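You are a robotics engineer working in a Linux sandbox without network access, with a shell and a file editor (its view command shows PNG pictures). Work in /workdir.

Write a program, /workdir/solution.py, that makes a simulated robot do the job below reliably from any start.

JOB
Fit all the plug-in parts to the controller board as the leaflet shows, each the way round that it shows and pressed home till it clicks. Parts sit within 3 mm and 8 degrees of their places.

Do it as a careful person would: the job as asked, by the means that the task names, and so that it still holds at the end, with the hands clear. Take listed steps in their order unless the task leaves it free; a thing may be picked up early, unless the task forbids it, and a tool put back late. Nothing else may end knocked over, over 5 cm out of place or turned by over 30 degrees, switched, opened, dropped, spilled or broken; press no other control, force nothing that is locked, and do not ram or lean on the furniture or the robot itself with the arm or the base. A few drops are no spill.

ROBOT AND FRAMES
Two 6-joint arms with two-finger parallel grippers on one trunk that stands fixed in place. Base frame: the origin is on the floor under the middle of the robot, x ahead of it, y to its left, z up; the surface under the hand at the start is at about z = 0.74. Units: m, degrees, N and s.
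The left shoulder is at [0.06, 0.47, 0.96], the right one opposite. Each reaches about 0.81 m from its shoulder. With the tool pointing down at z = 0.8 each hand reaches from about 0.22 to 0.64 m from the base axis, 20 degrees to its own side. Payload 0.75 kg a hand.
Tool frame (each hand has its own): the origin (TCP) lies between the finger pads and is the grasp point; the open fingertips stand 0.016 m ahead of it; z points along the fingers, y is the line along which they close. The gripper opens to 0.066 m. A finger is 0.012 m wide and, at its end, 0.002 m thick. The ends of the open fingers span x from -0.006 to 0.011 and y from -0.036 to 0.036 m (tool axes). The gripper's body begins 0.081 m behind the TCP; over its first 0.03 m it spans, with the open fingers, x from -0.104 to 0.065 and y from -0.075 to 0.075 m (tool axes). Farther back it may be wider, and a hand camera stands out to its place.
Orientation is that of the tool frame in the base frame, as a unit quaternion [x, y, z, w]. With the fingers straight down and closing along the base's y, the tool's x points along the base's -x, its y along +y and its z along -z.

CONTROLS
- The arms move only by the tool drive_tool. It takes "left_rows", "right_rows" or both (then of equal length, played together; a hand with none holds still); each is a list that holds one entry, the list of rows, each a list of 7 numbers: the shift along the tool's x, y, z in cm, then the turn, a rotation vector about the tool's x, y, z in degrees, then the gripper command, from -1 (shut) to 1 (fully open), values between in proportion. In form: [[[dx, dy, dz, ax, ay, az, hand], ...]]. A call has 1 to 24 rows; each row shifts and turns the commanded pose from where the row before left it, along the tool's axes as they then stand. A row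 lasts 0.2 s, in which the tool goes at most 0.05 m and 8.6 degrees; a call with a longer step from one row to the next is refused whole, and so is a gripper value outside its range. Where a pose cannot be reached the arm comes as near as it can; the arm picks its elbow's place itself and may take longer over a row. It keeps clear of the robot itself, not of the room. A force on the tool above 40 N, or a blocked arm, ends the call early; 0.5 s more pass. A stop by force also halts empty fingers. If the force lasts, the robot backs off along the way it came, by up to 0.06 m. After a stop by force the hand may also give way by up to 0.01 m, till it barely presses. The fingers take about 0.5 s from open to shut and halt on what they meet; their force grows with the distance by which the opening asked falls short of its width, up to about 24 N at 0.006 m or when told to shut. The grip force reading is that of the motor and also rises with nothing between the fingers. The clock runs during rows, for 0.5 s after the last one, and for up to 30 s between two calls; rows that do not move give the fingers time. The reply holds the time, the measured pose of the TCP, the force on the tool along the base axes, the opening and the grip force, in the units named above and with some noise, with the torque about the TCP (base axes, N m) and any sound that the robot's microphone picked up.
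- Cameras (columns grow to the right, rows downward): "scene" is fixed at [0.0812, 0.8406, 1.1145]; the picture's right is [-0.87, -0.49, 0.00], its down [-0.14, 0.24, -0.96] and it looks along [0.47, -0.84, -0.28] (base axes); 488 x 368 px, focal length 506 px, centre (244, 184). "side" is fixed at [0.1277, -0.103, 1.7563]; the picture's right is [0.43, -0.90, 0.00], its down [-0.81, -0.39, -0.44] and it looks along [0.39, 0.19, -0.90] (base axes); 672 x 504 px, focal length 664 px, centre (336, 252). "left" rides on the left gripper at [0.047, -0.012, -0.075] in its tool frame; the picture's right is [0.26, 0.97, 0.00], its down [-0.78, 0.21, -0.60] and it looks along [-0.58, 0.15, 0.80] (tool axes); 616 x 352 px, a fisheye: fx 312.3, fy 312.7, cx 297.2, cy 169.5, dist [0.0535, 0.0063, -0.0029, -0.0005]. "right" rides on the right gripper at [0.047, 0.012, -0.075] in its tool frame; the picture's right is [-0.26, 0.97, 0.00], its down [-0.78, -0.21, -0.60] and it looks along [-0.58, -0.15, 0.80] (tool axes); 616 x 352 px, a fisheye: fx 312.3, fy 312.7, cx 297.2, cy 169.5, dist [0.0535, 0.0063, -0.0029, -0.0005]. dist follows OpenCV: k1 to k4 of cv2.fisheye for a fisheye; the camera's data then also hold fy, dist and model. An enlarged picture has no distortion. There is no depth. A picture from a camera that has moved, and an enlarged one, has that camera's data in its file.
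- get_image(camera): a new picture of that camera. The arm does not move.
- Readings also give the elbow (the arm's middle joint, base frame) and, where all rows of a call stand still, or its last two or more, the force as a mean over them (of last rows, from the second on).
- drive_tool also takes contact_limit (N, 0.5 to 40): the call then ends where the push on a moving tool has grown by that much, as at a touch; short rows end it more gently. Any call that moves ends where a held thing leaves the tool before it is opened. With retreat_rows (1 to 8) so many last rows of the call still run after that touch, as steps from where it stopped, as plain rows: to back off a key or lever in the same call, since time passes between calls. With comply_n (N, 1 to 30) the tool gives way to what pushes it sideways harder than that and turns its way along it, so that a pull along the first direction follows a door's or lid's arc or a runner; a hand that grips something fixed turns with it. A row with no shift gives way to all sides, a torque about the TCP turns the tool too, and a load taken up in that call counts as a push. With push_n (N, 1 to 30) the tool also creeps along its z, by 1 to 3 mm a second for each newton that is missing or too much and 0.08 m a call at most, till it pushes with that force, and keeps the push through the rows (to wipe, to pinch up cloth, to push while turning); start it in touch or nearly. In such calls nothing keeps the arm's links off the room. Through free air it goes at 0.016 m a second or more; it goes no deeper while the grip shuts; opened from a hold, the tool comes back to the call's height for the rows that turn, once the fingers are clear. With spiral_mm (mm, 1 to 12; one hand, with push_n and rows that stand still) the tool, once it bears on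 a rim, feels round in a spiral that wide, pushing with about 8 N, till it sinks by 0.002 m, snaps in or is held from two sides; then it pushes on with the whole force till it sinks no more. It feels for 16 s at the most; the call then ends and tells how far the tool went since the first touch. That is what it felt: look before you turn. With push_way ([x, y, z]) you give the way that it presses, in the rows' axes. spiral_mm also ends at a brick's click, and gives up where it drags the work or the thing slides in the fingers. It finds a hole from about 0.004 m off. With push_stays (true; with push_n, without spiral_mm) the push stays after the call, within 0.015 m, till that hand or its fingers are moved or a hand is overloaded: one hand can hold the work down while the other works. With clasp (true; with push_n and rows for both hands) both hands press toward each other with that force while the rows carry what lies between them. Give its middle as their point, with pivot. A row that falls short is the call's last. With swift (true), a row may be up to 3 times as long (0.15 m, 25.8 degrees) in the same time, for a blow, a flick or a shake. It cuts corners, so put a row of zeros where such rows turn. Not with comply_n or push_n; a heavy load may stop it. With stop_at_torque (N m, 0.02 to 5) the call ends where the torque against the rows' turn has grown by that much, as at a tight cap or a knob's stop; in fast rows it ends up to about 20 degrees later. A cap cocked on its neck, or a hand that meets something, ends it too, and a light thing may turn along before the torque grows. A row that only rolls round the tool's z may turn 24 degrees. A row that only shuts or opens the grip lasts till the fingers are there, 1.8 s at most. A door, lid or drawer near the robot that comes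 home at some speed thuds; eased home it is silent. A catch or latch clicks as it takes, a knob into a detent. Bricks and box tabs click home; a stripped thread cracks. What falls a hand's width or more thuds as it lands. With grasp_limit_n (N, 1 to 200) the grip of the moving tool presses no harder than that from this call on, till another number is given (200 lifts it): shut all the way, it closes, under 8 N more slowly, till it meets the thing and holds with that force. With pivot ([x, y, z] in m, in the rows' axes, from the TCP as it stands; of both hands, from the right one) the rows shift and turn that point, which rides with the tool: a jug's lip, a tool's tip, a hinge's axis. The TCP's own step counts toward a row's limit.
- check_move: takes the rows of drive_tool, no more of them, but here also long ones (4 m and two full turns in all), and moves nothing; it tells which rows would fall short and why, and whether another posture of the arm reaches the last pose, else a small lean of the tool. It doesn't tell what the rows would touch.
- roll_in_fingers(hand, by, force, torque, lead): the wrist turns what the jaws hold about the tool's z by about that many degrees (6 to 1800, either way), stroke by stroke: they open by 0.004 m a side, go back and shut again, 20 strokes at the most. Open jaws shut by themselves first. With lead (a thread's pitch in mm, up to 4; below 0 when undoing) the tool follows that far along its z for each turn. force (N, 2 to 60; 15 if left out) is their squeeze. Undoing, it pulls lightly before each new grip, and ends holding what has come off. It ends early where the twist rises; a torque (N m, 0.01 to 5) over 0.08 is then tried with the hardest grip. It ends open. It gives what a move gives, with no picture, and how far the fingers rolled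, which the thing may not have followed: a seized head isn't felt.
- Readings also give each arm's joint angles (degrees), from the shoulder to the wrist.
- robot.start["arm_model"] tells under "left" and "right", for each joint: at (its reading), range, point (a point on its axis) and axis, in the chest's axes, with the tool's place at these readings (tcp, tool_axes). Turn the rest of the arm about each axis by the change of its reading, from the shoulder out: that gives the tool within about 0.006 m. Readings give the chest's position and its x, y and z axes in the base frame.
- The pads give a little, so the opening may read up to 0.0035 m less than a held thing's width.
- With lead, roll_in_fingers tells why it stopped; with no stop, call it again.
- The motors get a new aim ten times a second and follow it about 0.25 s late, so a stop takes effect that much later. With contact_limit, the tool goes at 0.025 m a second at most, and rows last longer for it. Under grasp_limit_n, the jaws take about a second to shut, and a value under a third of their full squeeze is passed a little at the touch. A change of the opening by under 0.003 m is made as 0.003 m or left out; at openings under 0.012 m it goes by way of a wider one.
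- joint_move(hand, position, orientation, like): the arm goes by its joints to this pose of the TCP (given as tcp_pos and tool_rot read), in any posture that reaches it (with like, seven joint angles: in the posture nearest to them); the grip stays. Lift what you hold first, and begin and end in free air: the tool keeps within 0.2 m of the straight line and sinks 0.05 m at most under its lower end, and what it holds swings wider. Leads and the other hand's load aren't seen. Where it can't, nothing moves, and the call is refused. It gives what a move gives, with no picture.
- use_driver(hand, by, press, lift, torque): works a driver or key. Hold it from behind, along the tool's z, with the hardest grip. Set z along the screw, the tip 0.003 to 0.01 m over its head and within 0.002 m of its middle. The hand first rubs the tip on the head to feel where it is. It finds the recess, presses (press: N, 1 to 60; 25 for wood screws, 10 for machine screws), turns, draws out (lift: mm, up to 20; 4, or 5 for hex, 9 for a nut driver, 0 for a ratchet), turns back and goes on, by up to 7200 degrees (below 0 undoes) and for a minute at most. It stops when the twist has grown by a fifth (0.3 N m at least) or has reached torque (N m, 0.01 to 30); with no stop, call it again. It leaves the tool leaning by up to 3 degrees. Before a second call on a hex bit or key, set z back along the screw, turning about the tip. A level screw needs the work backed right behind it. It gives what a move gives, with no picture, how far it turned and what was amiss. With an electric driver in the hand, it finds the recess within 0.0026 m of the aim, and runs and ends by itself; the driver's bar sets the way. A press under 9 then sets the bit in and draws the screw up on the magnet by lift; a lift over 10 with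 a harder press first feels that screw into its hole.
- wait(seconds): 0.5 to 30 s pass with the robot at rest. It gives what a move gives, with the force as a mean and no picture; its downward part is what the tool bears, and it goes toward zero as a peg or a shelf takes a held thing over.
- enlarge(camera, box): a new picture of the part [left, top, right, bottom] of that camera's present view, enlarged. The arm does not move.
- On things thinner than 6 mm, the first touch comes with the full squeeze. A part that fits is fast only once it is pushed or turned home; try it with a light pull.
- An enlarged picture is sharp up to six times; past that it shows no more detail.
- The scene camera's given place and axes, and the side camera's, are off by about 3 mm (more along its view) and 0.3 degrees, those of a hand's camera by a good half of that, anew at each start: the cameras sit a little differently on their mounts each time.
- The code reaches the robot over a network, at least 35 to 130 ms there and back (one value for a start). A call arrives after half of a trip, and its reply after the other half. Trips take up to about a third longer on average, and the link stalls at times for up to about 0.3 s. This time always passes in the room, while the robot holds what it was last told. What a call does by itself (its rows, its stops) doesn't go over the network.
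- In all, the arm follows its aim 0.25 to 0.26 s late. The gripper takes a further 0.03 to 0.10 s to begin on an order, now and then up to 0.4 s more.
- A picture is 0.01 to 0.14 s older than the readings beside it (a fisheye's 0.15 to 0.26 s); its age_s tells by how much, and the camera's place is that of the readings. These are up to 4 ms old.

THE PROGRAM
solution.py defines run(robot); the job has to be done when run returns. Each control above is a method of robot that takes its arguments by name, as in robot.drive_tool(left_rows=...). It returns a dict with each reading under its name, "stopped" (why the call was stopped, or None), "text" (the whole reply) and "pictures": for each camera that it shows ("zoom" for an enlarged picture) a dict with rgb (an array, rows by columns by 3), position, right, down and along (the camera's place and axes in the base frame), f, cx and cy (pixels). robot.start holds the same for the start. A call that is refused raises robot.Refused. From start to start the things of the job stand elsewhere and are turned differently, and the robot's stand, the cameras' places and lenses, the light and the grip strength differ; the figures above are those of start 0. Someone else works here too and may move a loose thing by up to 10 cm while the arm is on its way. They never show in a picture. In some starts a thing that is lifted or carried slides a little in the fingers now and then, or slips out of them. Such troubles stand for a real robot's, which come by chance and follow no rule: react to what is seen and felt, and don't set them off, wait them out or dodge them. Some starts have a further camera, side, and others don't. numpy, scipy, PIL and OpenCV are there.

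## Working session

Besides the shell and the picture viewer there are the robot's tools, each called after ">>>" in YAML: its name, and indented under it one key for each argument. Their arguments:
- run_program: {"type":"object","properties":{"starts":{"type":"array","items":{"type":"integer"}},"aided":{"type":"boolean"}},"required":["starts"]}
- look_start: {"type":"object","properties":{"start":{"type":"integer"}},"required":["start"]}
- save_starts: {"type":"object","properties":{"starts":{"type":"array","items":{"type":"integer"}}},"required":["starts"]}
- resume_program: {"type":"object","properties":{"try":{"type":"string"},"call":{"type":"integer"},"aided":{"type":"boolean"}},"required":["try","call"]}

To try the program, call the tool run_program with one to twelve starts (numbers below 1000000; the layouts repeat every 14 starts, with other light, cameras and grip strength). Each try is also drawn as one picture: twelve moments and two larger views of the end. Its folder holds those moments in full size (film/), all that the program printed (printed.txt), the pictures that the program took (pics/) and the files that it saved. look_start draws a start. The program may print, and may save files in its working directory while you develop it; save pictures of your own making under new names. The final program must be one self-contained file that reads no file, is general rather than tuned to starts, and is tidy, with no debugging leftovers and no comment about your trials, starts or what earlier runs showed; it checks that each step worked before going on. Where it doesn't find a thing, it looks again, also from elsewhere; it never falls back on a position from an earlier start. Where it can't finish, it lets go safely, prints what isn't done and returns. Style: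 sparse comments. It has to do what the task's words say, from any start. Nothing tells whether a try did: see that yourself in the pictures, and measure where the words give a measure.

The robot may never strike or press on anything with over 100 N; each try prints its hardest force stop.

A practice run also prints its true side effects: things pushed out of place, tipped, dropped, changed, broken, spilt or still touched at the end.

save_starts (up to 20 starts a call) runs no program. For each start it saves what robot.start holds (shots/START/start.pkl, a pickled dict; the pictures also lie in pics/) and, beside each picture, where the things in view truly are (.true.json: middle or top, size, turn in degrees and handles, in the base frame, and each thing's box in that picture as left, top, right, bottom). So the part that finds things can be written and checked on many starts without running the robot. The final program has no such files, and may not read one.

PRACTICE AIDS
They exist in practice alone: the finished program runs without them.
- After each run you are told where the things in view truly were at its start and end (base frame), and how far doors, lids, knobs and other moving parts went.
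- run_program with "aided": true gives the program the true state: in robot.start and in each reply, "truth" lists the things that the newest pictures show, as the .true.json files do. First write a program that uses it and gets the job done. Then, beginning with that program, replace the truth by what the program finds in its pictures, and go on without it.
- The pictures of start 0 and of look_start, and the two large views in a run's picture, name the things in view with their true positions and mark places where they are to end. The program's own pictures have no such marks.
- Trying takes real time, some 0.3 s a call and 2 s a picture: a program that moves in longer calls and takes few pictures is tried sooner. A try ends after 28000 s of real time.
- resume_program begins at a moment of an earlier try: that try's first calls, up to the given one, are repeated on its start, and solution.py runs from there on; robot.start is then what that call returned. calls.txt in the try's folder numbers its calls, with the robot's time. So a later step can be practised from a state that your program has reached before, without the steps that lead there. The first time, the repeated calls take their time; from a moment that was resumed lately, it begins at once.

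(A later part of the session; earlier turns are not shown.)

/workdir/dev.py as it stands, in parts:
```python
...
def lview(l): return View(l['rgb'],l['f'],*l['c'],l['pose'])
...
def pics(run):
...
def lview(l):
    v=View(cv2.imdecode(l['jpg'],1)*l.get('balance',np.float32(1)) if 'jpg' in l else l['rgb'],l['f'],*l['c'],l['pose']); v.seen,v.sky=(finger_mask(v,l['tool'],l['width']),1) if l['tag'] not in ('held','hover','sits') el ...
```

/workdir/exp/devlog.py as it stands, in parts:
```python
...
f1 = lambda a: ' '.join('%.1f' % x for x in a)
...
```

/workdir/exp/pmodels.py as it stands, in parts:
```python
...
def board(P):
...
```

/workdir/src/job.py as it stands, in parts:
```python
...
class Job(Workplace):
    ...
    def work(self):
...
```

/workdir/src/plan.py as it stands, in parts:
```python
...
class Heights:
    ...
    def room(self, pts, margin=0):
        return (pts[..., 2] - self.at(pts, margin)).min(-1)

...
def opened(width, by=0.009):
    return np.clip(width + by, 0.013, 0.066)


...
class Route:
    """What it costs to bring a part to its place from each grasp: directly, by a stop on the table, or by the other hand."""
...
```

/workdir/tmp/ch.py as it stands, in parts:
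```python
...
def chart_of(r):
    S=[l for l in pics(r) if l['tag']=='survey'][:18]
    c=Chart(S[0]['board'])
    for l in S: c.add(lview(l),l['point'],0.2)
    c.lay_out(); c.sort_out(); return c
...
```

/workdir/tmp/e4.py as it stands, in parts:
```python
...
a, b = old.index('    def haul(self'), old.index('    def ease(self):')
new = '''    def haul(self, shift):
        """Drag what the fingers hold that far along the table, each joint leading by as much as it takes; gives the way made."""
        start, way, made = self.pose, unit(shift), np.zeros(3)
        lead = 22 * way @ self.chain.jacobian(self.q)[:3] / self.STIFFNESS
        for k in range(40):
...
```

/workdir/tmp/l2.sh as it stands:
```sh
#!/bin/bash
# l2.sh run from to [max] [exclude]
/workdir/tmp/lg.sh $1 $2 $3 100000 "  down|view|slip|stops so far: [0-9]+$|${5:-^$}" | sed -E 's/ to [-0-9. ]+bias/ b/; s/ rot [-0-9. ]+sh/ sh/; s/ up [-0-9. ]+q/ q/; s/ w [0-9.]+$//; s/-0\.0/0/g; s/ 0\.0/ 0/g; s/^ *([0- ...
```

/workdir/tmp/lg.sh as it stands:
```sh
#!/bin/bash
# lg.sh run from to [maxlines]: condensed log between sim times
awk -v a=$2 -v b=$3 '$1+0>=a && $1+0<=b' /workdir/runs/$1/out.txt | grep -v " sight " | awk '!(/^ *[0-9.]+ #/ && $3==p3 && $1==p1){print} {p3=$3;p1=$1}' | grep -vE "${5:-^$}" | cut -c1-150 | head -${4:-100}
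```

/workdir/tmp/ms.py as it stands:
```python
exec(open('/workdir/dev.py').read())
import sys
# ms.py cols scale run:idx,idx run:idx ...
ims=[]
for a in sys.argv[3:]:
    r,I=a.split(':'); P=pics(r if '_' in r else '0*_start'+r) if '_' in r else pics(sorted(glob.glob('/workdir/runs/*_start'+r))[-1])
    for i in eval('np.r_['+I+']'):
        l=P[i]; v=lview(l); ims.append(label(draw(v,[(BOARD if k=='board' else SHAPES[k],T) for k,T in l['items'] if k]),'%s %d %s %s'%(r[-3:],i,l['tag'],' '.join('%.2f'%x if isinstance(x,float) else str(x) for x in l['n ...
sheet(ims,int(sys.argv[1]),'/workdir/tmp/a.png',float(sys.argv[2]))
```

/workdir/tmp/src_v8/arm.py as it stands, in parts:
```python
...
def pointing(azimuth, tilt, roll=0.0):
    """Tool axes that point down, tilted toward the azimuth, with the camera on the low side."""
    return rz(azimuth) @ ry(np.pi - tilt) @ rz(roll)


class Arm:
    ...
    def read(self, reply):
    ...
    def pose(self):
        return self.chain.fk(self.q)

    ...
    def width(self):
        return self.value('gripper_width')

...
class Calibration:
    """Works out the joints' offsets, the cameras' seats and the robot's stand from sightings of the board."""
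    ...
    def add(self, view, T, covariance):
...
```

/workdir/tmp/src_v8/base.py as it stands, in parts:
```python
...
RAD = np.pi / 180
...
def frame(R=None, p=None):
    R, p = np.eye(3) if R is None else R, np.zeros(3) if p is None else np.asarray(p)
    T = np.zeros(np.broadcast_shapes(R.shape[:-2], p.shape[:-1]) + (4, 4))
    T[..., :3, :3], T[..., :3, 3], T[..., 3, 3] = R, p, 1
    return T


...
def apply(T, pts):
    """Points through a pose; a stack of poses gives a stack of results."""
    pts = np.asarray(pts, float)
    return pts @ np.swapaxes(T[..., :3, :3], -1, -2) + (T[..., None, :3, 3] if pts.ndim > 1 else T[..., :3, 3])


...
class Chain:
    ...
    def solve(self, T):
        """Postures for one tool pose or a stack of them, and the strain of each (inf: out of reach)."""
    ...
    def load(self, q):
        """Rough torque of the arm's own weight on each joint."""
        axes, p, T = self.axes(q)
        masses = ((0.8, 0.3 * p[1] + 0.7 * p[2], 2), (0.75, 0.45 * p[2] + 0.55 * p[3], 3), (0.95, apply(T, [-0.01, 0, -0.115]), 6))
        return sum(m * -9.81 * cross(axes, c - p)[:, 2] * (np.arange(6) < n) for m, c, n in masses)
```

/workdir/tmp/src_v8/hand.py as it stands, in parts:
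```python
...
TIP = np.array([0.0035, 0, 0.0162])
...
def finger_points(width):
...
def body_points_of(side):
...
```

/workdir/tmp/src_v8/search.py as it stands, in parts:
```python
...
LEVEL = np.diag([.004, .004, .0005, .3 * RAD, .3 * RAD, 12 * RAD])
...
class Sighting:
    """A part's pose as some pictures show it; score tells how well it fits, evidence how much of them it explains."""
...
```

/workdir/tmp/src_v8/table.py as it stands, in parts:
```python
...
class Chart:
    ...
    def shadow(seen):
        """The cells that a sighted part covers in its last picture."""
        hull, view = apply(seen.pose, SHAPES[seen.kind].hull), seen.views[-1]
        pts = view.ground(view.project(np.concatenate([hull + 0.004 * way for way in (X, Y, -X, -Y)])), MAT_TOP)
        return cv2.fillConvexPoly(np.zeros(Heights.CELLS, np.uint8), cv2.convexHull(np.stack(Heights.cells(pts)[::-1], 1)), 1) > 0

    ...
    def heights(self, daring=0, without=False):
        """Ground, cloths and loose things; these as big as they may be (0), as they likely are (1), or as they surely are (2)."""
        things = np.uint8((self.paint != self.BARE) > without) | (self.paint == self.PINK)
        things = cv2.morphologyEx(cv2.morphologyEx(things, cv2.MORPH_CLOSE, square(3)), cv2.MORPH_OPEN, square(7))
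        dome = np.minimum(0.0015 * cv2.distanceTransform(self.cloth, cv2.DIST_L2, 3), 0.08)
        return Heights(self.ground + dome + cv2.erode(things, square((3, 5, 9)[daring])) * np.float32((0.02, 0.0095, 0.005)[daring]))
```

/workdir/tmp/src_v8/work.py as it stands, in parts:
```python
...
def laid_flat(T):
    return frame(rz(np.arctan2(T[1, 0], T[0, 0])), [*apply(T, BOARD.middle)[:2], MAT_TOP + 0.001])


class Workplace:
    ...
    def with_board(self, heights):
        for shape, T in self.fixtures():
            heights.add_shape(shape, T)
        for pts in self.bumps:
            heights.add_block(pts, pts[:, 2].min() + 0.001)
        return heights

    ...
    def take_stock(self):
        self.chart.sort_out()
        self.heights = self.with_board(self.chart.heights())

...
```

```bash
cd /workdir && cat src/hand.py src/models.py | cut -c1-170; cat tmp/t1.py | head -30
```

```text
# ---------------------------------------------------------------- the hand's shape

TIP = np.array([0.0035, 0, 0.0162])
# sections of a finger (mm): z, x from, x to, inner face, outer face
FINGER = np.array([(-78, -24, 24, 8, 27), (-52, -27, 30.5, 5, 27), (-38, -21, 29, 4.5, 24), (-25, -16, 20, 3.7, 18.5),
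                   (16.2, -1.3, 8.3, 0, 1.2)]) / 1000
# boxes of the left hand (mm): rail, camera and its bracket, spare mount and its bracket, wrist
BODY = np.array([(-24, 30, -76, 76, -104, -78), (41, 65, -24, 0, -93, -71), (25, 45, -17, -7, -92, -82),
                 (-106, -58, -24, 24, -140, -96), (-60, -22, -15, 15, -138, -100), (-25, 25, -27, 27, -215, -100)]) / 1000


def section(z):
    return [np.interp(z, FINGER[:, 0], FINGER[:, k]) for k in range(1, 5)]


def body_boxes(side):
    boxes = BODY.reshape(-1, 3, 2) * np.array([1, side, 1])[:, None]
    return boxes.min(2), boxes.max(2)


def finger_points(width):
    pts = []
    for t in (0, 2, 4, 7, 10, 14, 19, 25, 32, 40, 47, 54, 61, 68, 80):
        z = TIP[2] - t / 1000
        x0, x1, y0, y1 = section(z)
        pts += [(x, y, z) for x in np.linspace(x0, x1, 4) for y in (y0, y1)] + [(x, (y0 + y1) / 2, z) for x in (x0, x1) if t > 9]
    pts = np.array(pts) + Y * width / 2
    return np.concatenate([pts, pts * [1, -1, 1]])


@cache
def body_points_of(side):
    pts = []
    for lo, hi in zip(*body_boxes(side)):
        grid = np.stack(combinations(*(np.linspace(a, b, int((b - a) / 0.013) + 2) for a, b in zip(lo, hi))), 1)
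        rim = np.isclose(grid, lo) | np.isclose(grid, hi)
        pts.append(grid[(rim.sum(1) > 1) | np.isclose(grid[:, 2], hi[2])])
    return np.concatenate(pts)


def hand_points(width, side):
    return np.concatenate([finger_points(width), body_points_of(side)])


def room_at_fingers(pts, width, travel=0.0):
    """Distance of the nearest of the points (tool axes) from the fingers, which may open by so much more."""
    x, y, z = pts[..., 0], np.abs(pts[..., 1]) - width / 2, pts[..., 2]
    x0, x1, y0, y1 = section(z)
    return np.max([x0 - x, x - x1, y0 - y, y - y1 - travel / 2, z - TIP[2], FINGER[0, 0] - z], 0).min(-1)


def room_at_body(pts, side):
    return np.min([np.maximum(lo - pts, pts - hi).max(-1) for lo, hi in zip(*body_boxes(side))], 0).min(-1)


def hand_shape(width, side):
    """The hand as boxes, to tell what it hides."""
    solids = [(lo * 1000, hi * 1000, 'black', False) for lo, hi in zip(*body_boxes(side))]
    for z0, z1 in pairwise(TIP[2] + 0.0005 - np.array([68, 54, 42, 33, 26, 20, 15, 11, 7, 3.5, 0]) / 1000):
        x0, x1, _, y1 = np.array(section(z0)) * 1000
        y0 = section(z1)[2] * 1000 - 0.2
        solids += [box((x0 + x1) / 2, s * (width * 500 + (y0 + y1) / 2), z0 * 1000, x1 - x0 + 1, y1 - y0, z1 * 1000, 'black') for s in (1, -1)]
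    return Solid(solids)


def finger_mask(view, tool, width):
    """Zero where the fingers stand in the picture."""
    mask = np.ones(view.rgb.shape[:2], np.uint8)
    for side in (1, -1):
        rings = [[(x, side * (width / 2 + y), z) for x in (x0, x1) for y in (y0, y1)] for z, x0, x1, y0, y1 in FINGER[1:]]
        for a, b in pairwise(view.project(apply(tool, rings))):
            cv2.fillConvexPoly(mask, cv2.convexHull(np.clip(np.concatenate([a, b]), -3e4, 3e4).astype(np.int32)), 0)
    return cv2.erode(mask, np.ones((21, 21), np.uint8))


# ---------------------------------------------------------------- the parts and the board (mm)

def pin_rows(n, length):
    solids = []
    for x in (9.5, -9.5):
        solids.append(box(x, 0, 6, 3.35, length, 9.5, 'black', 0.2, 0.7))
        solids += [box(x, (k - (n - 1) / 2) * 2.54, 0, 0.8, 0.8, 6, 'gold', 0, 0.25) for k in range(n)]
    return solids


def crosswise(solids):
    return [((a[1], a[0], a[2]), (b[1], b[0], b[2]), *rest) for a, b, *rest in solids]


def driver_solids(paint):
    return [box(0, 0, 9.5, 23, 30, 11.1, paint, 0.25), box(0, -2.05, 11.1, 8.9, 13.9, 13.6, 'black', 0.25),
            disc(0, 11.05, 11.1, 5.3, 14.6, 'white', 0.25)] + pin_rows(11, 27.8)


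DRIVER_PAINTS = ('red', 'purple', 'blue', 'yellow')
SOLIDS = {paint + ' driver': driver_solids(paint) for paint in DRIVER_PAINTS}
SOLIDS.update({
    'heat sink': [box(0, 0, 1.8, 14, 14, 4.8, 'metal', 0.15)] + [box(x, 0, 0, 2, 14, 1.8, 'metal', 0.15) for x in (6, -6)] +
                 [box(k * 3.18, 0, 4.8, 1.28, 14, 16.7, 'metal', 0.15) for k in range(-2, 3)],
    'processor': [box(0, 0, 9.5, 51, 23, 11.1, 'teal', 0.25), box(2.95, 0, 11.1, 9.85, 9.8, 12.3, 'black', 0.25),
                  box(-22.55, 0, 11.1, 7.4, 7.8, 14.5, 'metal', 0.4), box(16, 0, 11.1, 4.1, 4.1, 13.1, 'white', 0.25)] +
                 crosswise(pin_rows(19, 48.4)),
    'regulator': [box(0, 0, 9.5, 23, 25, 11.1, 'white', 0.25), box(0, -3.7, 11.1, 10.6, 11, 17.4, 'black', 1.2),
                  disc(0, 7.65, 11.1, 6.6, 18.5, 'metal', 0.5)] + pin_rows(9, 22.7),
    'relay': [box(0, 0, 7, 22, 16, 29, 'orange', 0.9)] + [box(x, 0, 0, 0.8, 9.4, 7, 'metal', 0.1, 0.6) for x in (7.5, -7.5)],
    'plug': [box(0, 0, 7, 22, 12, 21, 'green', 0.8), box(0, 0, 0, 19.6, 7.5, 7.8, 'green', 0.8)] +
            [box((k - 1.5) * 5.08, y, 11.1, 3, 0.04, 15.1, 'black') for k in range(4) for y in (6.02, -6.02)] +
            [disc((k - 1.5) * 5.08, 0, 21, 3.4, 21.04, 'metal') for k in range(4)],
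    'knob': [disc(0, 0, 0, 18, 15.8, 'black', 0.5), disc(0, 0, -0.04, 6.4, 0, 'hole', 0, 2)],
    'stand': [box(0, 0, 0, 30, 16, 9, 'pink', 0.3), box(0, 0, 9, 16, 2.1, 9.04, 'black')],
})
SOLIDS.update({paint + ' fuse': [box(0, 0, 7, 19, 5, 19.2, paint, 0.7)] +
               [box(x, 0, 0, 5.6, 0.7, 7, 'metal', 0.1, 0.6) for x in (4.6, -4.6)] for paint in ('red', 'blue')})
PCB = 21.6


def board_solids():
    def patch(x, y, sx, sy, paint, layer=1):
        return [box(x, y, PCB, sx, sy, PCB + 0.02 * layer, paint)]

    def socket(x, y, sx, sy, top, slot, paint='black', inside='black', weight=2):
        return [box(x, y, PCB, sx, sy, top, paint, 0.2), box(x, y, top, *slot, top + 0.04, inside, 0, weight)]

    solids = [box(0, 0, 0, 230, 155, 11.2, 'slate', 0.8, 0.3), box(0, 0, PCB - 1.6, 210, 135, PCB, 'pcb', 0.2)]
    for k, paint in enumerate(DRIVER_PAINTS):
        x = -80 + 40 * k
        solids += patch(x, 6, 29.2, 35.3, paint) + [disc(x, 17.26, PCB, 6.2, PCB + 0.04, 'white')]
        solids += socket(x, 53, 23.2, 11.3, 31.5, (20, 7.9), 'green', 'pcb', 1)
        for s in (9.5, -9.5):
            solids += socket(x + s, 6, 4.16, 29.5, 30.05, (1.4, 26.7))
    solids += patch(-66, -43, 58.1, 29.1, 'teal') + patch(-98.5, -43, 6.2, 9.3, 'white')
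    solids += patch(-2, -43, 29.3, 30.4, 'white') + patch(-2, -47, 11, 11, 'black', 2) + [disc(-2, -35.5, PCB, 6.5, PCB + 0.04, 'grey')]
    for s in (1, -1):
        solids += socket(-66, -43 + s * 9.5, 49.85, 4.16, 30.05, (46.9, 1.4))
        solids += socket(-2 + s * 9.5, -43, 4.16, 24.4, 30.05, (1.4, 21.7))
        solids += socket(84 + s * 7.5, -43, 9.4, 17.4, 32.5, (1.6, 9.5))
    for y, paint in ((50, 'red'), (10, 'blue')):
        solids += patch(84, y, 30.2, 16.3, paint) + socket(84, y, 21, 7.4, 31.5, (14.7, 1.4))
    return solids + [box(42, -43, PCB, 13.9, 13.9, 28.6, 'metal', 0.4), disc(42, -43, 28.6, 6, 40.6, 'metal', 0.6)]


SHAPES = {kind: Shape(solids) for kind, solids in SOLIDS.items()}
BOARD = Shape(board_solids())
BOARD_ROOM = Solid([box(0, 0, 0, 236, 161, 13, 'slate'), box(0, 0, 0, 214, 139, 24, 'pcb'), box(0, 0, 0, 200, 126, 55, 'pcb')])
MAT_TOP, TABLE = 0.752, 0.74


class Place:
    """Where a part goes: its pose on the board (mm), how deep it goes in, and the point to press it home by."""

    def __init__(self, kind, x, y, z, depth, top, turns=(0,), under=None):
        self.kind, self.depth, self.top, self.under = kind, depth / 1000, np.array(top) / 1000, under
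        self.seat, self.turns = frame(None, np.array([x, y, z]) / 1000), frame(rz(np.array(turns) * RAD))
        self.play = np.array([0.00048, 0.0011 if under else 0.00048])
        self.filled = self.clicked = self.done = False
        self.failures, self.regrips, self.pokes, self.trouble = 0, 0, 0, 'not begun'

    def nearest(self, pose, like):
        """Of the poses that look the same as this one, the nearest to the other."""
        if self.kind == 'knob':
            R = pose[:3, :3].T @ like[:3, :3]
            return pose @ frame(rz(np.arctan2(R[1, 0] - R[0, 1], R[0, 0] + R[1, 1])))
        return min(pose @ self.turns, key=lambda T: gap(T, like)[1])


def leaflet_places():
    """The places in the leaflet's order."""
    either = (0, 180)
    drivers = [Place(paint + ' driver', -80 + 40 * k, 6, 24.05, 6, (0, -0.5, 13.6)) for k, paint in enumerate(DRIVER_PAINTS)]
    return [*drivers,
            *(Place('heat sink', -80 + 40 * k, 3.95, 35.85, 1.8, (0, 0, 16.7), either, drivers[k]) for k in range(4)),
            Place('processor', -66, -43, 24.05, 6, (1.5, 0, 12.3)),
            Place('regulator', -2, -43, 24.05, 6, (0, -2, 17.4)),
            *(Place(paint + ' fuse', 84, y, 24.5, 7, (0, 0, 19.2), either) for paint, y in (('red', 50), ('blue', 10))),
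            Place('relay', 84, -43, 25.5, 7, (0, 0, 29), either),
            *(Place('plug', -80 + 40 * k, 53, 24.5, 7, (0, 0, 21), either) for k in range(4)),
            Place('knob', 42, -43, 28.4, 12.2, (0, 0, 15.8), range(0, 360, 20))]
exec(open('/workdir/tmp/ch.py').read().split("if __name__")[0])
from contextlib import suppress
note=lambda *a: print(*["%.2f"%x if isinstance(x,float) else x for x in a])
exec(open('/workdir/src/work.py').read()); exec(open('/workdir/src/job.py').read())
class R: pass
for a in sys.argv[1:]:
    r=sorted(glob.glob('/workdir/runs/*_start'+a))[-1]
    rob=R(); rob.start=pickle.load(open('/workdir/shots/%d/start.pkl'%(int(a)%14),'rb'))
    j=Job(rob); j.chart=chart_of(r); j.cal=Calibration(j.arms,j.chart.board); j.take_stock(); j.origin=j.cal.board[:3,3]
    print(a,int(a)%14,f1(j.cal.board[:3,3]*1e3),'mat',f1(j.chart.mat[:2,3]*1e3),f1(j.chart.half*1e3),f1(np.array(j.chart.leaflet)*1e3))
    def stop(*a): print("   clear",a[0].mean(0)); raise KeyError
    def ga(arm,T): raise KeyError
    j.clear_away=stop; j.go_alone=ga; j.leave_off=j.check_board=lambda:0
    t=time.process_time()
    with suppress(KeyError): j.draw_board_near()

    print('   cpu %.1f'%(time.process_time()-t))
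```

```bash
cd /workdir && cat > tmp/t6.py <<'E'
exec(open('/workdir/tmp/ch.py').read().split("if __name__")[0])
note=lambda *a: print(*["%.2f"%x if isinstance(x,float) else x for x in a])
exec(open('/workdir/src/work.py').read()); exec(open('/workdir/src/job.py').read())
class R: pass
rob=R(); rob.start=pickle.load(open('/workdir/shots/0/start.pkl','rb'))
j=Job(rob); a=j.arms[0]; c=a.chain
print(c.l1,c.l2,c.l3,c.bend/RAD,c.limits.T/RAD)
for z0 in (0.74,0.752):
  for tilt in range(20,86,5):
    row=[]
    for roll in (0,45,90,135,180):
        Rm=pointing(0,tilt*RAD,roll*RAD)
        low=(finger_points(0.02)@Rm[2]).min(); body=(body_points_of(1)@Rm[2]).min()-low+0.002
        d=np.arange(0.5,0.9,0.002)
        T=frame(Rm,np.stack([c.shoulder[0]+d,0*d+c.shoulder[1],0*d+z0+0.002-low],1))
        q,s=c.solve(T); ok=np.isfinite(s)
        if ok.any():
            k=np.flatnonzero(ok)[-1]; row.append('%3d sh%4.1f el%3.0f wp%2.0f b%3.0f'%((d[k]+(Rm@TIP)[0])*1e3,q[k,1]/RAD,q[k,2]/RAD,q[k,4]/RAD,body*1e3))
    print(z0,tilt,' | '.join(row))
E
python3 tmp/t6.py
```

```text
0.3059061457375448 0.29997458225656387 0.1997417082133824 11.23687854461315 [[-175. -104.    2. -175. -105. -175.]
 [ 175.   70.  178.  175.  126.  175.]]
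0.74 20 666 sh69.6 el 32 wp58 b 65 | 667 sh69.4 el 32 wp58 b 67 | 669 sh69.5 el 32 wp58 b 68 | 671 sh69.6 el 32 wp58 b 69
0.74 25 681 sh69.3 el 34 wp52 b 57 | 684 sh70.0 el 32 wp53 b 60 | 684 sh69.1 el 34 wp52 b 60 | 687 sh69.2 el 34 wp52 b 61
0.74 30 697 sh69.5 el 35 wp45 b 49 | 697 sh69.2 el 35 wp46 b 53 | 700 sh69.4 el 35 wp45 b 51 | 702 sh69.5 el 35 wp45 b 53
0.74 35 710 sh69.5 el 37 wp38 b 41 | 713 sh70.0 el 35 wp40 b 44 | 713 sh69.3 el 37 wp39 b 42 | 715 sh69.5 el 37 wp38 b 44
0.74 40 721 sh69.4 el 40 wp31 b 32 | 724 sh69.7 el 38 wp32 b 35 | 726 sh69.9 el 38 wp32 b 33 | 726 sh69.3 el 40 wp31 b 34
0.74 45 732 sh69.9 el 41 wp24 b 24 | 733 sh69.4 el 41 wp24 b 25 | 735 sh69.7 el 41 wp24 b 23 | 737 sh69.9 el 41 wp24 b 23
0.74 50 740 sh69.8 el 44 wp16 b 15 | 742 sh69.9 el 43 wp17 b 16 | 742 sh69.5 el 44 wp16 b 13 | 744 sh69.8 el 44 wp16 b 10
0.74 55 747 sh69.8 el 46 wp 9 b  6
0.74 60 
0.74 65 
0.74 70 
0.74 75 
0.74 80 
0.74 85 
0.752 20 668 sh69.4 el 30 wp60 b 65 | 669 sh69.3 el 30 wp61 b 67 | 671 sh69.3 el 30 wp61 b 68 | 673 sh69.4 el 30 wp60 b 69
0.752 25 683 sh69.0 el 32 wp54 b 57 | 686 sh69.8 el 30 wp55 b 60 | 688 sh69.9 el 30 wp55 b 60 | 689 sh68.9 el 32 wp54 b 61
0.752 30 699 sh69.1 el 34 wp47 b 49 | 701 sh69.8 el 32 wp49 b 53 | 704 sh69.9 el 32 wp48 b 51 | 704 sh69.1 el 34 wp47 b 53
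0.752 35 714 sh69.8 el 34 wp41 b 41 | 715 sh69.5 el 34 wp41 b 44 | 717 sh69.6 el 34 wp41 b 42 | 719 sh69.8 el 34 wp41 b 44
0.752 40 725 sh69.4 el 37 wp34 b 32 | 728 sh69.9 el 35 wp35 b 35 | 728 sh69.2 el 37 wp34 b 33 | 730 sh69.4 el 37 wp34 b 34
0.752 45 736 sh69.8 el 39 wp27 b 24 | 737 sh69.3 el 39 wp27 b 25 | 739 sh69.6 el 39 wp27 b 23 | 741 sh69.8 el 39 wp27 b 23
0.752 50 744 sh69.5 el 42 wp18 b 15 | 746 sh69.6 el 41 wp19 b 16 | 748 sh69.9 el 41 wp19 b 13 | 748 sh69.5 el 42 wp19 b 10
0.752 55 751 sh70.0 el 44 wp11 b  6 | 751 sh69.4 el 44 wp11 b  6 | 753 sh69.7 el 44 wp11 b  3 | 754 sh69.9 el 44 wp11 b -2
0.752 60 
0.752 65 
0.752 70 
0.752 75 
0.752 80 
0.752 85 
```

```bash
cd /workdir && for r in runs/*_start{7,203,301,315}; do [ -f $r/out.txt ] && echo $r && grep -A9 "===== relay" $r/out.txt | grep -E "spot|pick|grasp" | cut -c1-140; done; cat > tmp/t7.py <<'E'
exec(open('/workdir/tmp/ch.py').read().split("if __name__")[0])
from contextlib import suppress
note=lambda *a: print(*["%.2f"%x if isinstance(x,float) else x for x in a])
exec(open('/workdir/src/work.py').read()); exec(open('/workdir/src/job.py').read())
class R: pass
def state(r,idx,filled):
    rob=R(); rob.start=pickle.load(open('/workdir/shots/%d/start.pkl'%(int(r.split('start')[1])%14),'rb'))
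    j=Job(rob); P=pics(r); j.chart=c=chart_of(r); board=c.board
    for l in P[19:idx+3]:
        if 'board' in l: board=c.board=l['board']
        if l['tag']=='survey': c.add(lview(l),l['point'],0.2,True)
        if l['tag']=='check': board=c.board=laid_flat(l['items'][0][1])
    l=P[idx+2]; c.add(lview(l),l['point'],0.09,True)
    j.cal=Calibration(j.arms,board)
    for k in filled: j.places[k].filled=j.places[k].done=True
    j.take_stock()
    kind,T=l['items'][0]
    seen=Sighting([lview(p) for p in P[idx:idx+3]],kind,T,LEVEL)
    j.place=[p for p in j.places if p.kind==kind and not p.filled][0]
    j.route=Route(j.arms,j.place,board,j.heights)
    return j,seen
if __name__=='__main__':
  for r,idx,f in (('040_start357',193,range(12)),('040_start362',22,[])):
    j,seen=state(r,idx,f); print(r,f1(seen.middle*1e3),f1(j.cal.board[:3,3]*1e3),'leaflet',j.chart.leaflet,j.chart.mat[:3,3]); print(seen.pose)
    g=j.route.grasps; arm=j.arms[0]; H=j.with_board(j.chart.heights(2,j.chart.shadow(seen)))
    for T in seen.pose@j.place.turns:
        tools=T@g.tools; tilt=np.arccos(-tools[:,2,2])/RAD; s=arm.chain.solve(tools)[1]; ok=(tilt<66)&np.isfinite(s); print(len(tools),ok.sum())
        for i in np.flatnonzero(ok)[::max(1,ok.sum()//8)]:
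            print('  tilt %.0f w %.0f strain %.1f fingers %.1f body %.1f'%(tilt[i],g.width[i]*1e3,s[i],H.room(apply(tools[i],finger_points(opened(g.width[i]))))*1e3,H.room(apply(tools[i],body_points_of(1)),4)*1e3))
E
python3 tmp/t7.py
```

```text
runs/027_start203
runs/031_start301
3226.8 spot relay 679.0 113.0 759.0 False 0.73
3238.3 pick left inf right inf
3238.3 pick left inf right inf
3238.3 pick left inf right inf
3238.3 pick left inf right inf
runs/032_start315
 699.1 spot relay 673.0 114.0 759.0 False 0.69 0.20 0.11 0.06 0.05 0.05
 719.0 pick left inf right inf
 719.0 pick left inf right inf
 719.0 pick left inf right inf
 719.0 pick left inf right inf
 719.0 pick left inf right inf
040_start357 668.3 115.0 760.8 522.5 18.6 753.0 leaflet (np.float64(0.17022100830078124), np.float64(-0.24300000000000002), 0.225) [0.5459 0.0333 0.752 ]
[[ 0.9877  0.0089 -0.1559  0.6706]
 [ 0.156  -0.0014  0.9878  0.1007]
 [ 0.0086 -1.     -0.0028  0.7608]
 [ 0.      0.      0.      1.    ]]
19492 477
  tilt 38 w 27 strain 1.6 fingers -3.3 body 14.7
  tilt 56 w 27 strain 0.3 fingers -7.0 body -1.1
  tilt 44 w 27 strain 0.6 fingers -7.5 body 11.2
  tilt 65 w 27 strain 1.7 fingers -16.8 body -34.7
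  tilt 62 w 26 strain 2.5 fingers -7.8 body -11.4
  tilt 62 w 26 strain 2.2 fingers -8.7 body -33.1
  tilt 61 w 26 strain 0.4 fingers -10.1 body -16.6
  tilt 55 w 25 strain 0.5 fingers -9.3 body -38.9
  tilt 52 w 29 strain 3.3 fingers 6.7 body -61.5
19492 477
  tilt 65 w 27 strain 0.9 fingers -13.0 body -30.9
  tilt 44 w 27 strain 0.6 fingers -4.3 body 14.4
  tilt 56 w 27 strain 0.2 fingers -5.4 body 0.6
  tilt 38 w 27 strain 2.3 fingers -6.8 body 10.4
  tilt 33 w 26 strain 1.8 fingers -5.1 body 26.9
  tilt 35 w 26 strain 1.5 fingers -6.5 body 25.5
  tilt 48 w 26 strain 0.5 fingers -9.8 body -17.0
  tilt 63 w 25 strain 0.8 fingers -10.9 body -22.1
  tilt 52 w 29 strain 3.3 fingers 6.7 body -61.5
040_start362 776.3 335.8 747.2 512.7 -19.8 753.0 leaflet (np.float64(0.17493415832519532), -0.225, np.float64(0.227)) [0.5435 0.0363 0.752 ]
[[-0.6432  0.7645 -0.0432  0.7766]
 [ 0.7657  0.6421 -0.0373  0.336 ]
 [-0.0008 -0.0571 -0.9984  0.7545]
 [ 0.      0.      0.      1.    ]]
13648 85
  tilt 46 w 37 strain 2.6 fingers -0.4 body 8.4
  tilt 62 w 37 strain 2.5 fingers -1.1 body -21.2
  tilt 62 w 37 strain 3.1 fingers -3.2 body -55.1
  tilt 62 w 37 strain 2.8 fingers -2.4 body -21.9
  tilt 46 w 37 strain 3.6 fingers -4.4 body -12.8
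  tilt 66 w 37 strain 2.9 fingers -3.0 body -64.1
  tilt 59 w 37 strain 2.7 fingers -2.7 body -15.6
  tilt 51 w 37 strain 3.1 fingers -3.6 body -24.3
  tilt 59 w 37 strain 3.5 fingers -5.0 body -47.6
```

```bash
cd /workdir && tmp/l2.sh 040_start354 1490 2380 175 "sight|survey|spot|hover|pick|settled|grip|TIGHT|strays" | cut -c1-118
```

```text
1494 ===== processor cpu 162.45 MB 300
1521 #138 part right processor 0.55 0.91 582 0
1521 grasp right 23.00 tilt 23.24 in part 24.00 q 32.6 55.8 57.2 -7.6 44.2 18.5
1550 #142 held right 0.63 0.91 119 -0.4 0.1 0.3 -0.5 0.4 -0.5
1550 direct right inf
1550 stop 6.00 across 8.70
1556 #143 held right 0.69 1.06 156 -0.3 0 -2.0 0.3 -0.7 0.2
1560 down 0 -1.5 1.7 -0.2 -0.2 -0.4
1578 #144 part right processor 0.60 0.96 605 0
1578 grasp left 23.00 tilt 44.75 in part 44.00 q 48.6 40.2 105.9 97.8 26.4 49.8
1606 #148 held left 0.66 1.06 165 0.2 -0.1 1.2 1.3 -3.7 0
1606 direct left 3.00
1619 insert left tilt 46.96 q 54.7 62.6 50.0 -52.9 50.6 -96.1
1630 #149 held left 0.44 0.74 204 -0.6 -0.1 -1.2 -1.1 2.9 0.1
1635 step 7 b -0.5 0 miss -0.7 -0.5 1.5 F 1.1 -0.5 7.5 sh 61.5
1637 step 11 b -0.2 0.2 miss -0.5 -0.5 1.4 F -8.9 0.4 13.6 sh 62.6
1638 step 15 b 0 0.4 miss -0.5 -0.4 1.4 F -5.2 -0.2 16.9 sh 63.0
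1641 #151 held left 0.47 0.76 200 -1.6 -0.1 4.4 -0.7 11.6 -0.1
1641 after False -0.7 0.1 6.0 -0.7 11.3 -0.9
1667 #153 examine left 0.64 0.97 -0.6 0.5 5.9 2.3 13.5 -0.9
1667 poke left tilt 35.00 q 44.9 57.1 53.4 -16.5 36.5 117.1
1684 step 7 b 1.7 -0.8 miss -3.0 -1.4 6.5 F -2.6 -1.0 1.7 sh 55.8
1685 step 11 b 2.9 -0.3 miss 0.5 0.4 4.4 F -13.1 -0.6 14.1 sh 58.3
1686 step 15 b 2.7 -0.4 miss 0.4 0 2.8 F -5.6 -0.5 18.2 sh 58.8
1688 step 19 b 2.6 -0.4 miss 0.2 0 2.4 F -12.2 -0.4 22.7 sh 59.7
1689 step 23 b 2.5 -0.4 miss 0.3 0.2 2.0 F -8.0 -0.4 32.0 sh 60.5
1690 step 27 b 2.4 -0.5 miss 0.3 0.3 2.1 F -11.9 -0.8 32.7 sh 61.3
1691 step 30 b 2.1 -0.7 miss 0.3 0.3 2.0 F -5.5 -1.2 35.5 sh 61.8
1693 !! left None stopped in row 3 (left hand): the force on the tool passed its limit at 45 N (the readings are from 
1693 step 33 b 1.8 -1.0 miss 1.1 -0.4 3.2 F -0.1 -0.3 3.0 sh 57.3
1694 TEXT left stops so far: 1, the hardest at 45 N
1707 #156 examine left 0.60 0.88 -1.0 0.7 2.7 3.6 5.7 -0.9
1707 poke left tilt 35.00 q 44.8 57.0 53.4 -16.5 36.5 117.1
1717 step 7 b 1.2 -0.8 miss -0.3 -0.5 2.9 F -12.4 0.3 11.0 sh 57.6
1718 step 11 b 1.3 -0.6 miss 0.2 -0.5 2.8 F -7.7 -0.2 14.8 sh 58.3
1720 step 15 b 1.3 -0.4 miss 0.1 -0.5 2.8 F -4.1 -0.2 15.6 sh 58.6
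1721 step 19 b 1.2 0 miss 0.1 -0.3 2.7 F -1.7 0.2 20.4 sh 59.3
1722 step 23 b 1.1 0.2 miss 0.2 -0.2 2.6 F -2.4 -0.3 24.5 sh 60.1
1723 step 27 b 0.9 0.4 miss 0.1 0 2.2 F -6.9 -0.1 30.0 sh 60.8
1725 step 30 b 0.9 0.4 miss 0.3 0.1 2.0 F -1.4 -0.6 35.9 sh 61.4
1726 !! left None stopped in row 3 (left hand): the force on the tool passed its limit at 42 N (the readings are from 
1726 step 33 b 0.8 0.4 miss 1.9 0.5 4.9 F 3.3 0.2 -0.1 sh 56.8
1728 TEXT left stops so far: 2, the hardest at 45 N
1742 #159 examine left 0.59 0.88 -0.7 0.4 3.2 2.2 5.8 -0.4
1742 poke left tilt 35.00 q 44.8 57.0 53.4 -16.5 36.5 117.1
1751 step 7 b 0 0 miss -2.4 0 2.7 F -10.1 -0.4 9.1 sh 57.1
1752 step 11 b 1.0 0 miss -0.7 -0.1 2.3 F -15.0 -0.6 17.0 sh 58.1
1753 step 15 b 1.3 0 miss 0 -0.1 2.3 F -13.7 -0.4 18.2 sh 58.6
1754 step 19 b 1.3 0.1 miss 0.4 -0.4 2.3 F -7.2 -0.2 23.7 sh 59.3
1756 step 23 b 1.1 0.3 miss 0.6 -0.3 2.1 F -2.1 -1.4 29.7 sh 60.0
1757 step 27 b 0.9 0.4 miss 0.5 -0.2 2.1 F -6.9 -0.1 31.6 sh 60.4
1758 step 30 b 0.5 0.5 miss 0.6 -0.1 2.0 F -7.4 0.6 36.1 sh 61.1
1759 step 33 b 0 0.6 miss 0.6 0 2.0 F -1.4 -0.4 38.8 sh 61.2
1761 !! left None stopped in row 3 (left hand): the force on the tool passed its limit at 42 N (the readings are from 
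1761 step 36 b -0.5 0.6 miss 1.8 0.3 5.4 F 1.4 0.1 0.4 sh 56.7
1762 TEXT left stops so far: 3, the hardest at 45 N
1782 #162 examine left 0.58 0.88 -0.7 0.3 3.0 1.5 5.4 -0.5
1782 grasp left 23.00 tilt 45.46 in part 40.00 q 53.8 60.4 52.9 -50.7 47.3 -96.1
1803 SETBACK it did not come up as it should
1818 #166 check right 0.57 0.9 -1.8 0.1 0.1 0 1.4
1836 #167 part left processor 0.65 0.97 511 0
1836 grasp left 23.00 tilt 42.74 in part 48.00 q 51.9 58.7 53.9 -45.1 43.8 76.3
1859 #171 held left 0.51 0.76 64 2.7 -0.3 1.2 0.4 4.3 0.7
1859 direct left 1.80
1861 insert left tilt 43.87 q 53.5 61.9 48.0 -46.7 51.8 78.6
1873 #172 held left 0.47 0.77 185 -0.2 0.2 0 -0.4 0.1 -0.1
1879 step 7 b -1.4 0 miss -0.3 -0.6 6.1 F 6.4 -0.2 8.3 sh 61.0
1880 step 11 b -1.5 0.1 miss -1.9 -1.0 1.2 F 6.9 -1.1 8.0 sh 61.7
1881 step 15 b -0.7 0.5 miss -1.6 -0.8 0.9 F -7.3 0.4 14.1 sh 62.7
1885 #174 held left 0.46 0.76 191 -2.4 0.4 5.1 -0.4 13.7 -0.5
1885 after False -0.9 -0.1 6.7 -0.7 14.4 -0.3
1891 #176 held left 0.46 0.76 191 0.1 -0.3 0.2 0.3 -0.5 0.4
1904 step 7 b 0.4 0 miss -1.9 -1.0 2.2 F -7.4 1.1 3.6 sh 67.7
1905 step 11 b 1.0 0.4 miss -1.7 -1.2 0.5 F -9.9 -0.4 11.7 sh 68.9
1906 step 15 b 1.6 0.9 miss -1.6 -1.0 0.3 F -13.1 0.4 16.1 sh 69.8
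1910 #178 held left 0.44 0.75 199 -3.0 0.1 5.6 0.2 14.3 -0.3
1910 after False -1.0 -0.2 9.0 -0.7 14.0 -0.3
1916 #180 held left 0.52 0.78 208 0.3 0.3 0.4 0.6 0.1 0
1919 direct left inf
1919 stop 5.76 across 15.58
1935 #182 held left 0.66 1.01 137 0.9 -0.2 0.4 -0.3 -1.6 0.3
1939 down -2.8 2.4 2.3 0.2 0.3 0
1961 #183 part right processor 0.60 0.95 578 0
1961 grasp left 23.00 tilt 48.62 in part 48.00 q 50.7 42.3 102.6 103.8 27.6 -133.6
1987 #187 held left 0.54 0.79 70 0.5 0.1 0.2 0.5 -0.7 0.3
1987 direct left 0.49
1996 insert left tilt 49.90 q 52.9 65.0 44.5 -52.6 51.3 81.8
2010 #188 held left 0.45 0.70 120 -0.2 0.4 0 -0.3 0 -0.5
2027 step 7 b -2.6 0 miss -0.3 0.2 8.0 F 5.5 0.9 4.7 sh 63.5
2034 step 7 b -2.8 0 miss -0.7 -0.1 7.6 F 4.6 -0.7 5.3 sh 63.7
2035 step 7 b -2.6 -0.3 miss -0.8 0 7.5 F -0.9 1.0 5.5 sh 64.0
2037 step 7 b -2.1 -0.8 miss -0.8 -0.1 7.5 F -1.5 2.0 5.5 sh 64.2
2038 step 7 b -1.5 -1.2 miss -0.8 -0.1 7.5 F -1.4 2.5 5.2 sh 64.4
2039 step 7 b -1.0 -1.7 miss -0.8 0 7.5 F -5.0 0.5 6.0 sh 64.6
2052 step 7 b -1.6 0 miss -1.5 -0.9 7.1 F 5.0 -1.0 3.7 sh 64.2
2053 step 7 b -0.9 0.1 miss -1.4 -0.9 7.0 F -0.7 -0.3 4.3 sh 64.6
2054 step 7 b 0 0.3 miss -1.2 -0.8 6.2 F -4.5 1.3 5.9 sh 64.9
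2055 step 7 b 0.5 0.4 miss -1.2 -0.8 6.1 F -7.2 1.6 5.9 sh 65.1
2057 step 7 b 1.3 0.5 miss -1.0 -0.7 6.0 F -9.3 0.5 7.4 sh 65.4
2074 SETBACK the left hand does not get there
2097 #190 check right 0.63 -0.2 -0.3 0.4 0.1 0 0.1
2097 direct left 2.70
2104 insert left tilt 49.08 q 52.9 64.9 44.6 -52.7 51.4 82.4
2116 #191 held left 0.51 0.78 143 -0.3 -0.2 -2.4 0.6 -0.8 0.3
2124 step 7 b 0.1 0 miss -0.6 0.3 5.5 F -0.6 -0.8 6.7 sh 65.0
2125 step 7 b 0.5 -0.3 miss -0.6 0.4 5.5 F -5.7 1.1 7.8 sh 65.4
2132 step 7 b 0.2 0 miss -0.4 0.2 5.6 F 0.1 0.3 5.4 sh 64.8
2133 step 7 b 0.5 -0.2 miss -0.4 0.3 5.4 F -6.6 0.4 8.2 sh 65.2
2135 step 7 b 0.8 -0.5 miss -0.4 0.3 5.4 F -6.7 0.6 7.6 sh 65.3
2136 step 7 b 1.4 -0.9 miss -0.4 0.3 5.4 F -6.2 0.5 7.2 sh 65.5
2137 step 7 b 2.0 -1.4 miss -0.4 0.3 5.4 F -5.2 1.7 7.3 sh 65.7
2146 step 7 b 1.2 0 miss 0.2 0.5 6.0 F 3.2 0.2 4.3 sh 65.3
2161 step 7 b 0.8 0 miss 0.7 0.1 6.4 F 2.9 0.5 6.3 sh 64.8
2162 step 7 b 0.6 -0.1 miss 0.6 0 6.4 F 4.2 -0.1 5.9 sh 64.9
2163 step 11 b 0.3 -0.4 miss -0.2 -0.6 5.3 F 7.7 -0.7 8.9 sh 65.2
2164 step 15 b 0.4 -0.1 miss -0.3 -0.6 5.1 F 1.9 0.6 9.8 sh 65.6
2168 #193 held left 0.44 0.69 110 -0.7 -0.5 -1.0 -3.2 2.7 0.4
2168 after False 0.2 -0.1 4.4 -2.8 3.6 -0.3
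2175 #195 held left 0.48 0.76 153 -1.1 -0.1 0.5 1.3 6.1 1.4
2187 step 7 b -0.1 0 miss -0.1 0.4 4.9 F -0.5 0.5 4.8 sh 64.6
2188 step 7 b 0.3 -0.1 miss -0.1 0.5 4.9 F 0.3 0.6 6.9 sh 65.1
2189 step 7 b 1.1 -0.4 miss -0.3 0.4 4.9 F -4.8 1.4 5.6 sh 65.4
2191 step 7 b 1.9 -0.6 miss -0.1 0.5 4.8 F -8.4 0.6 6.6 sh 65.7
2192 step 7 b 2.7 -0.9 miss 0 0.5 4.7 F -11.1 1.1 7.5 sh 66.1
2211 step 7 b -1.9 0 miss -4.3 -1.2 6.6 F 9.5 -1.8 -0.6 sh 62.2
2230 step 7 b -0.9 0 miss -3.9 0.4 4.8 F 2.3 -0.1 -0.8 sh 64.1
2249 step 7 b -0.6 0 miss -3.0 -0.5 7.2 F 9.9 -1.6 -0.8 sh 62.5
2252 #197 held left 0.48 0.75 154 -0.5 0.1 0.2 -0.5 3.3 -0.3
2252 after False 3.1 -1.6 8.9 -0.7 3.0 -1.0
2259 #199 held left 0.54 0.81 179 -0.2 0.1 0.3 0.2 0.3 -0.2
2273 step 7 b 1.0 0 miss -0.3 0 4.9 F 5.7 -1.1 5.9 sh 66.8
2274 step 7 b 1.1 -0.3 miss -0.3 -0.1 4.9 F -4.1 0.9 5.1 sh 67.0
2275 step 7 b 1.3 -0.8 miss -0.2 0 4.9 F 5.4 -0.5 6.7 sh 67.1
2276 step 7 b 1.5 -1.4 miss -0.4 -0.1 4.9 F -4.3 1.1 4.0 sh 67.3
2278 step 7 b 1.7 -1.6 miss -0.4 -0.1 4.9 F -2.8 -0.4 3.9 sh 67.4
2295 step 7 b 0.8 0 miss -1.0 -0.5 3.3 F 7.9 -2.0 4.6 sh 67.0
2296 step 11 b 1.2 0 miss -1.1 -0.4 3.3 F -5.0 1.5 6.7 sh 68.1
2297 step 15 b 1.9 0.2 miss -1.0 -0.4 3.2 F -5.5 0.6 9.6 sh 68.8
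2301 #201 held left 0.44 0.66 95 1.5 -0.3 0.1 -0.3 -7.6 0.4
2301 after False 4.2 -0.3 3.8 -0.5 -7.5 -0.7
2308 #203 held left 0.54 0.80 161 0.2 0 -0.1 0.1 -0.1 0.2
2326 step 7 b -1.9 0 miss -8.4 1.1 1.4 F 5.1 -0.4 -1.1 sh 61.6
2327 step 11 b 1.1 -0.3 miss -7.2 0.3 -2.8 F -8.0 1.5 6.6 sh 64.1
2331 #205 held left 0.43 0.71 113 -0.1 0.3 0.5 0.2 0.6 -0.2
2331 after False 5.7 -4.5 0.2 -0.3 -0.5 -0.7
2335 SETBACK it does not go in
2355 #207 check right 0.62 -0.2 -0.1 0.4 0.2 0.1 0
2363 RESYNC left 9.46 0.69 39.2 47.0 62.9 15.7 67.4 -83.2
2365 #208 held left 0.60 0.84 83 0.3 -0.1 -0.1 0.4 0 -0.3
2369 down -0.2 -1.5 1.0 -0.3 0.2 0.2
2378 ===== regulator cpu 217.75 MB 300
```

```bash
cd /workdir && python3 tmp/ms.py 4 0.55 040_start354:149,150,151,152,156,157,172,173,174,175,205,206
```

```text
(no output)
```

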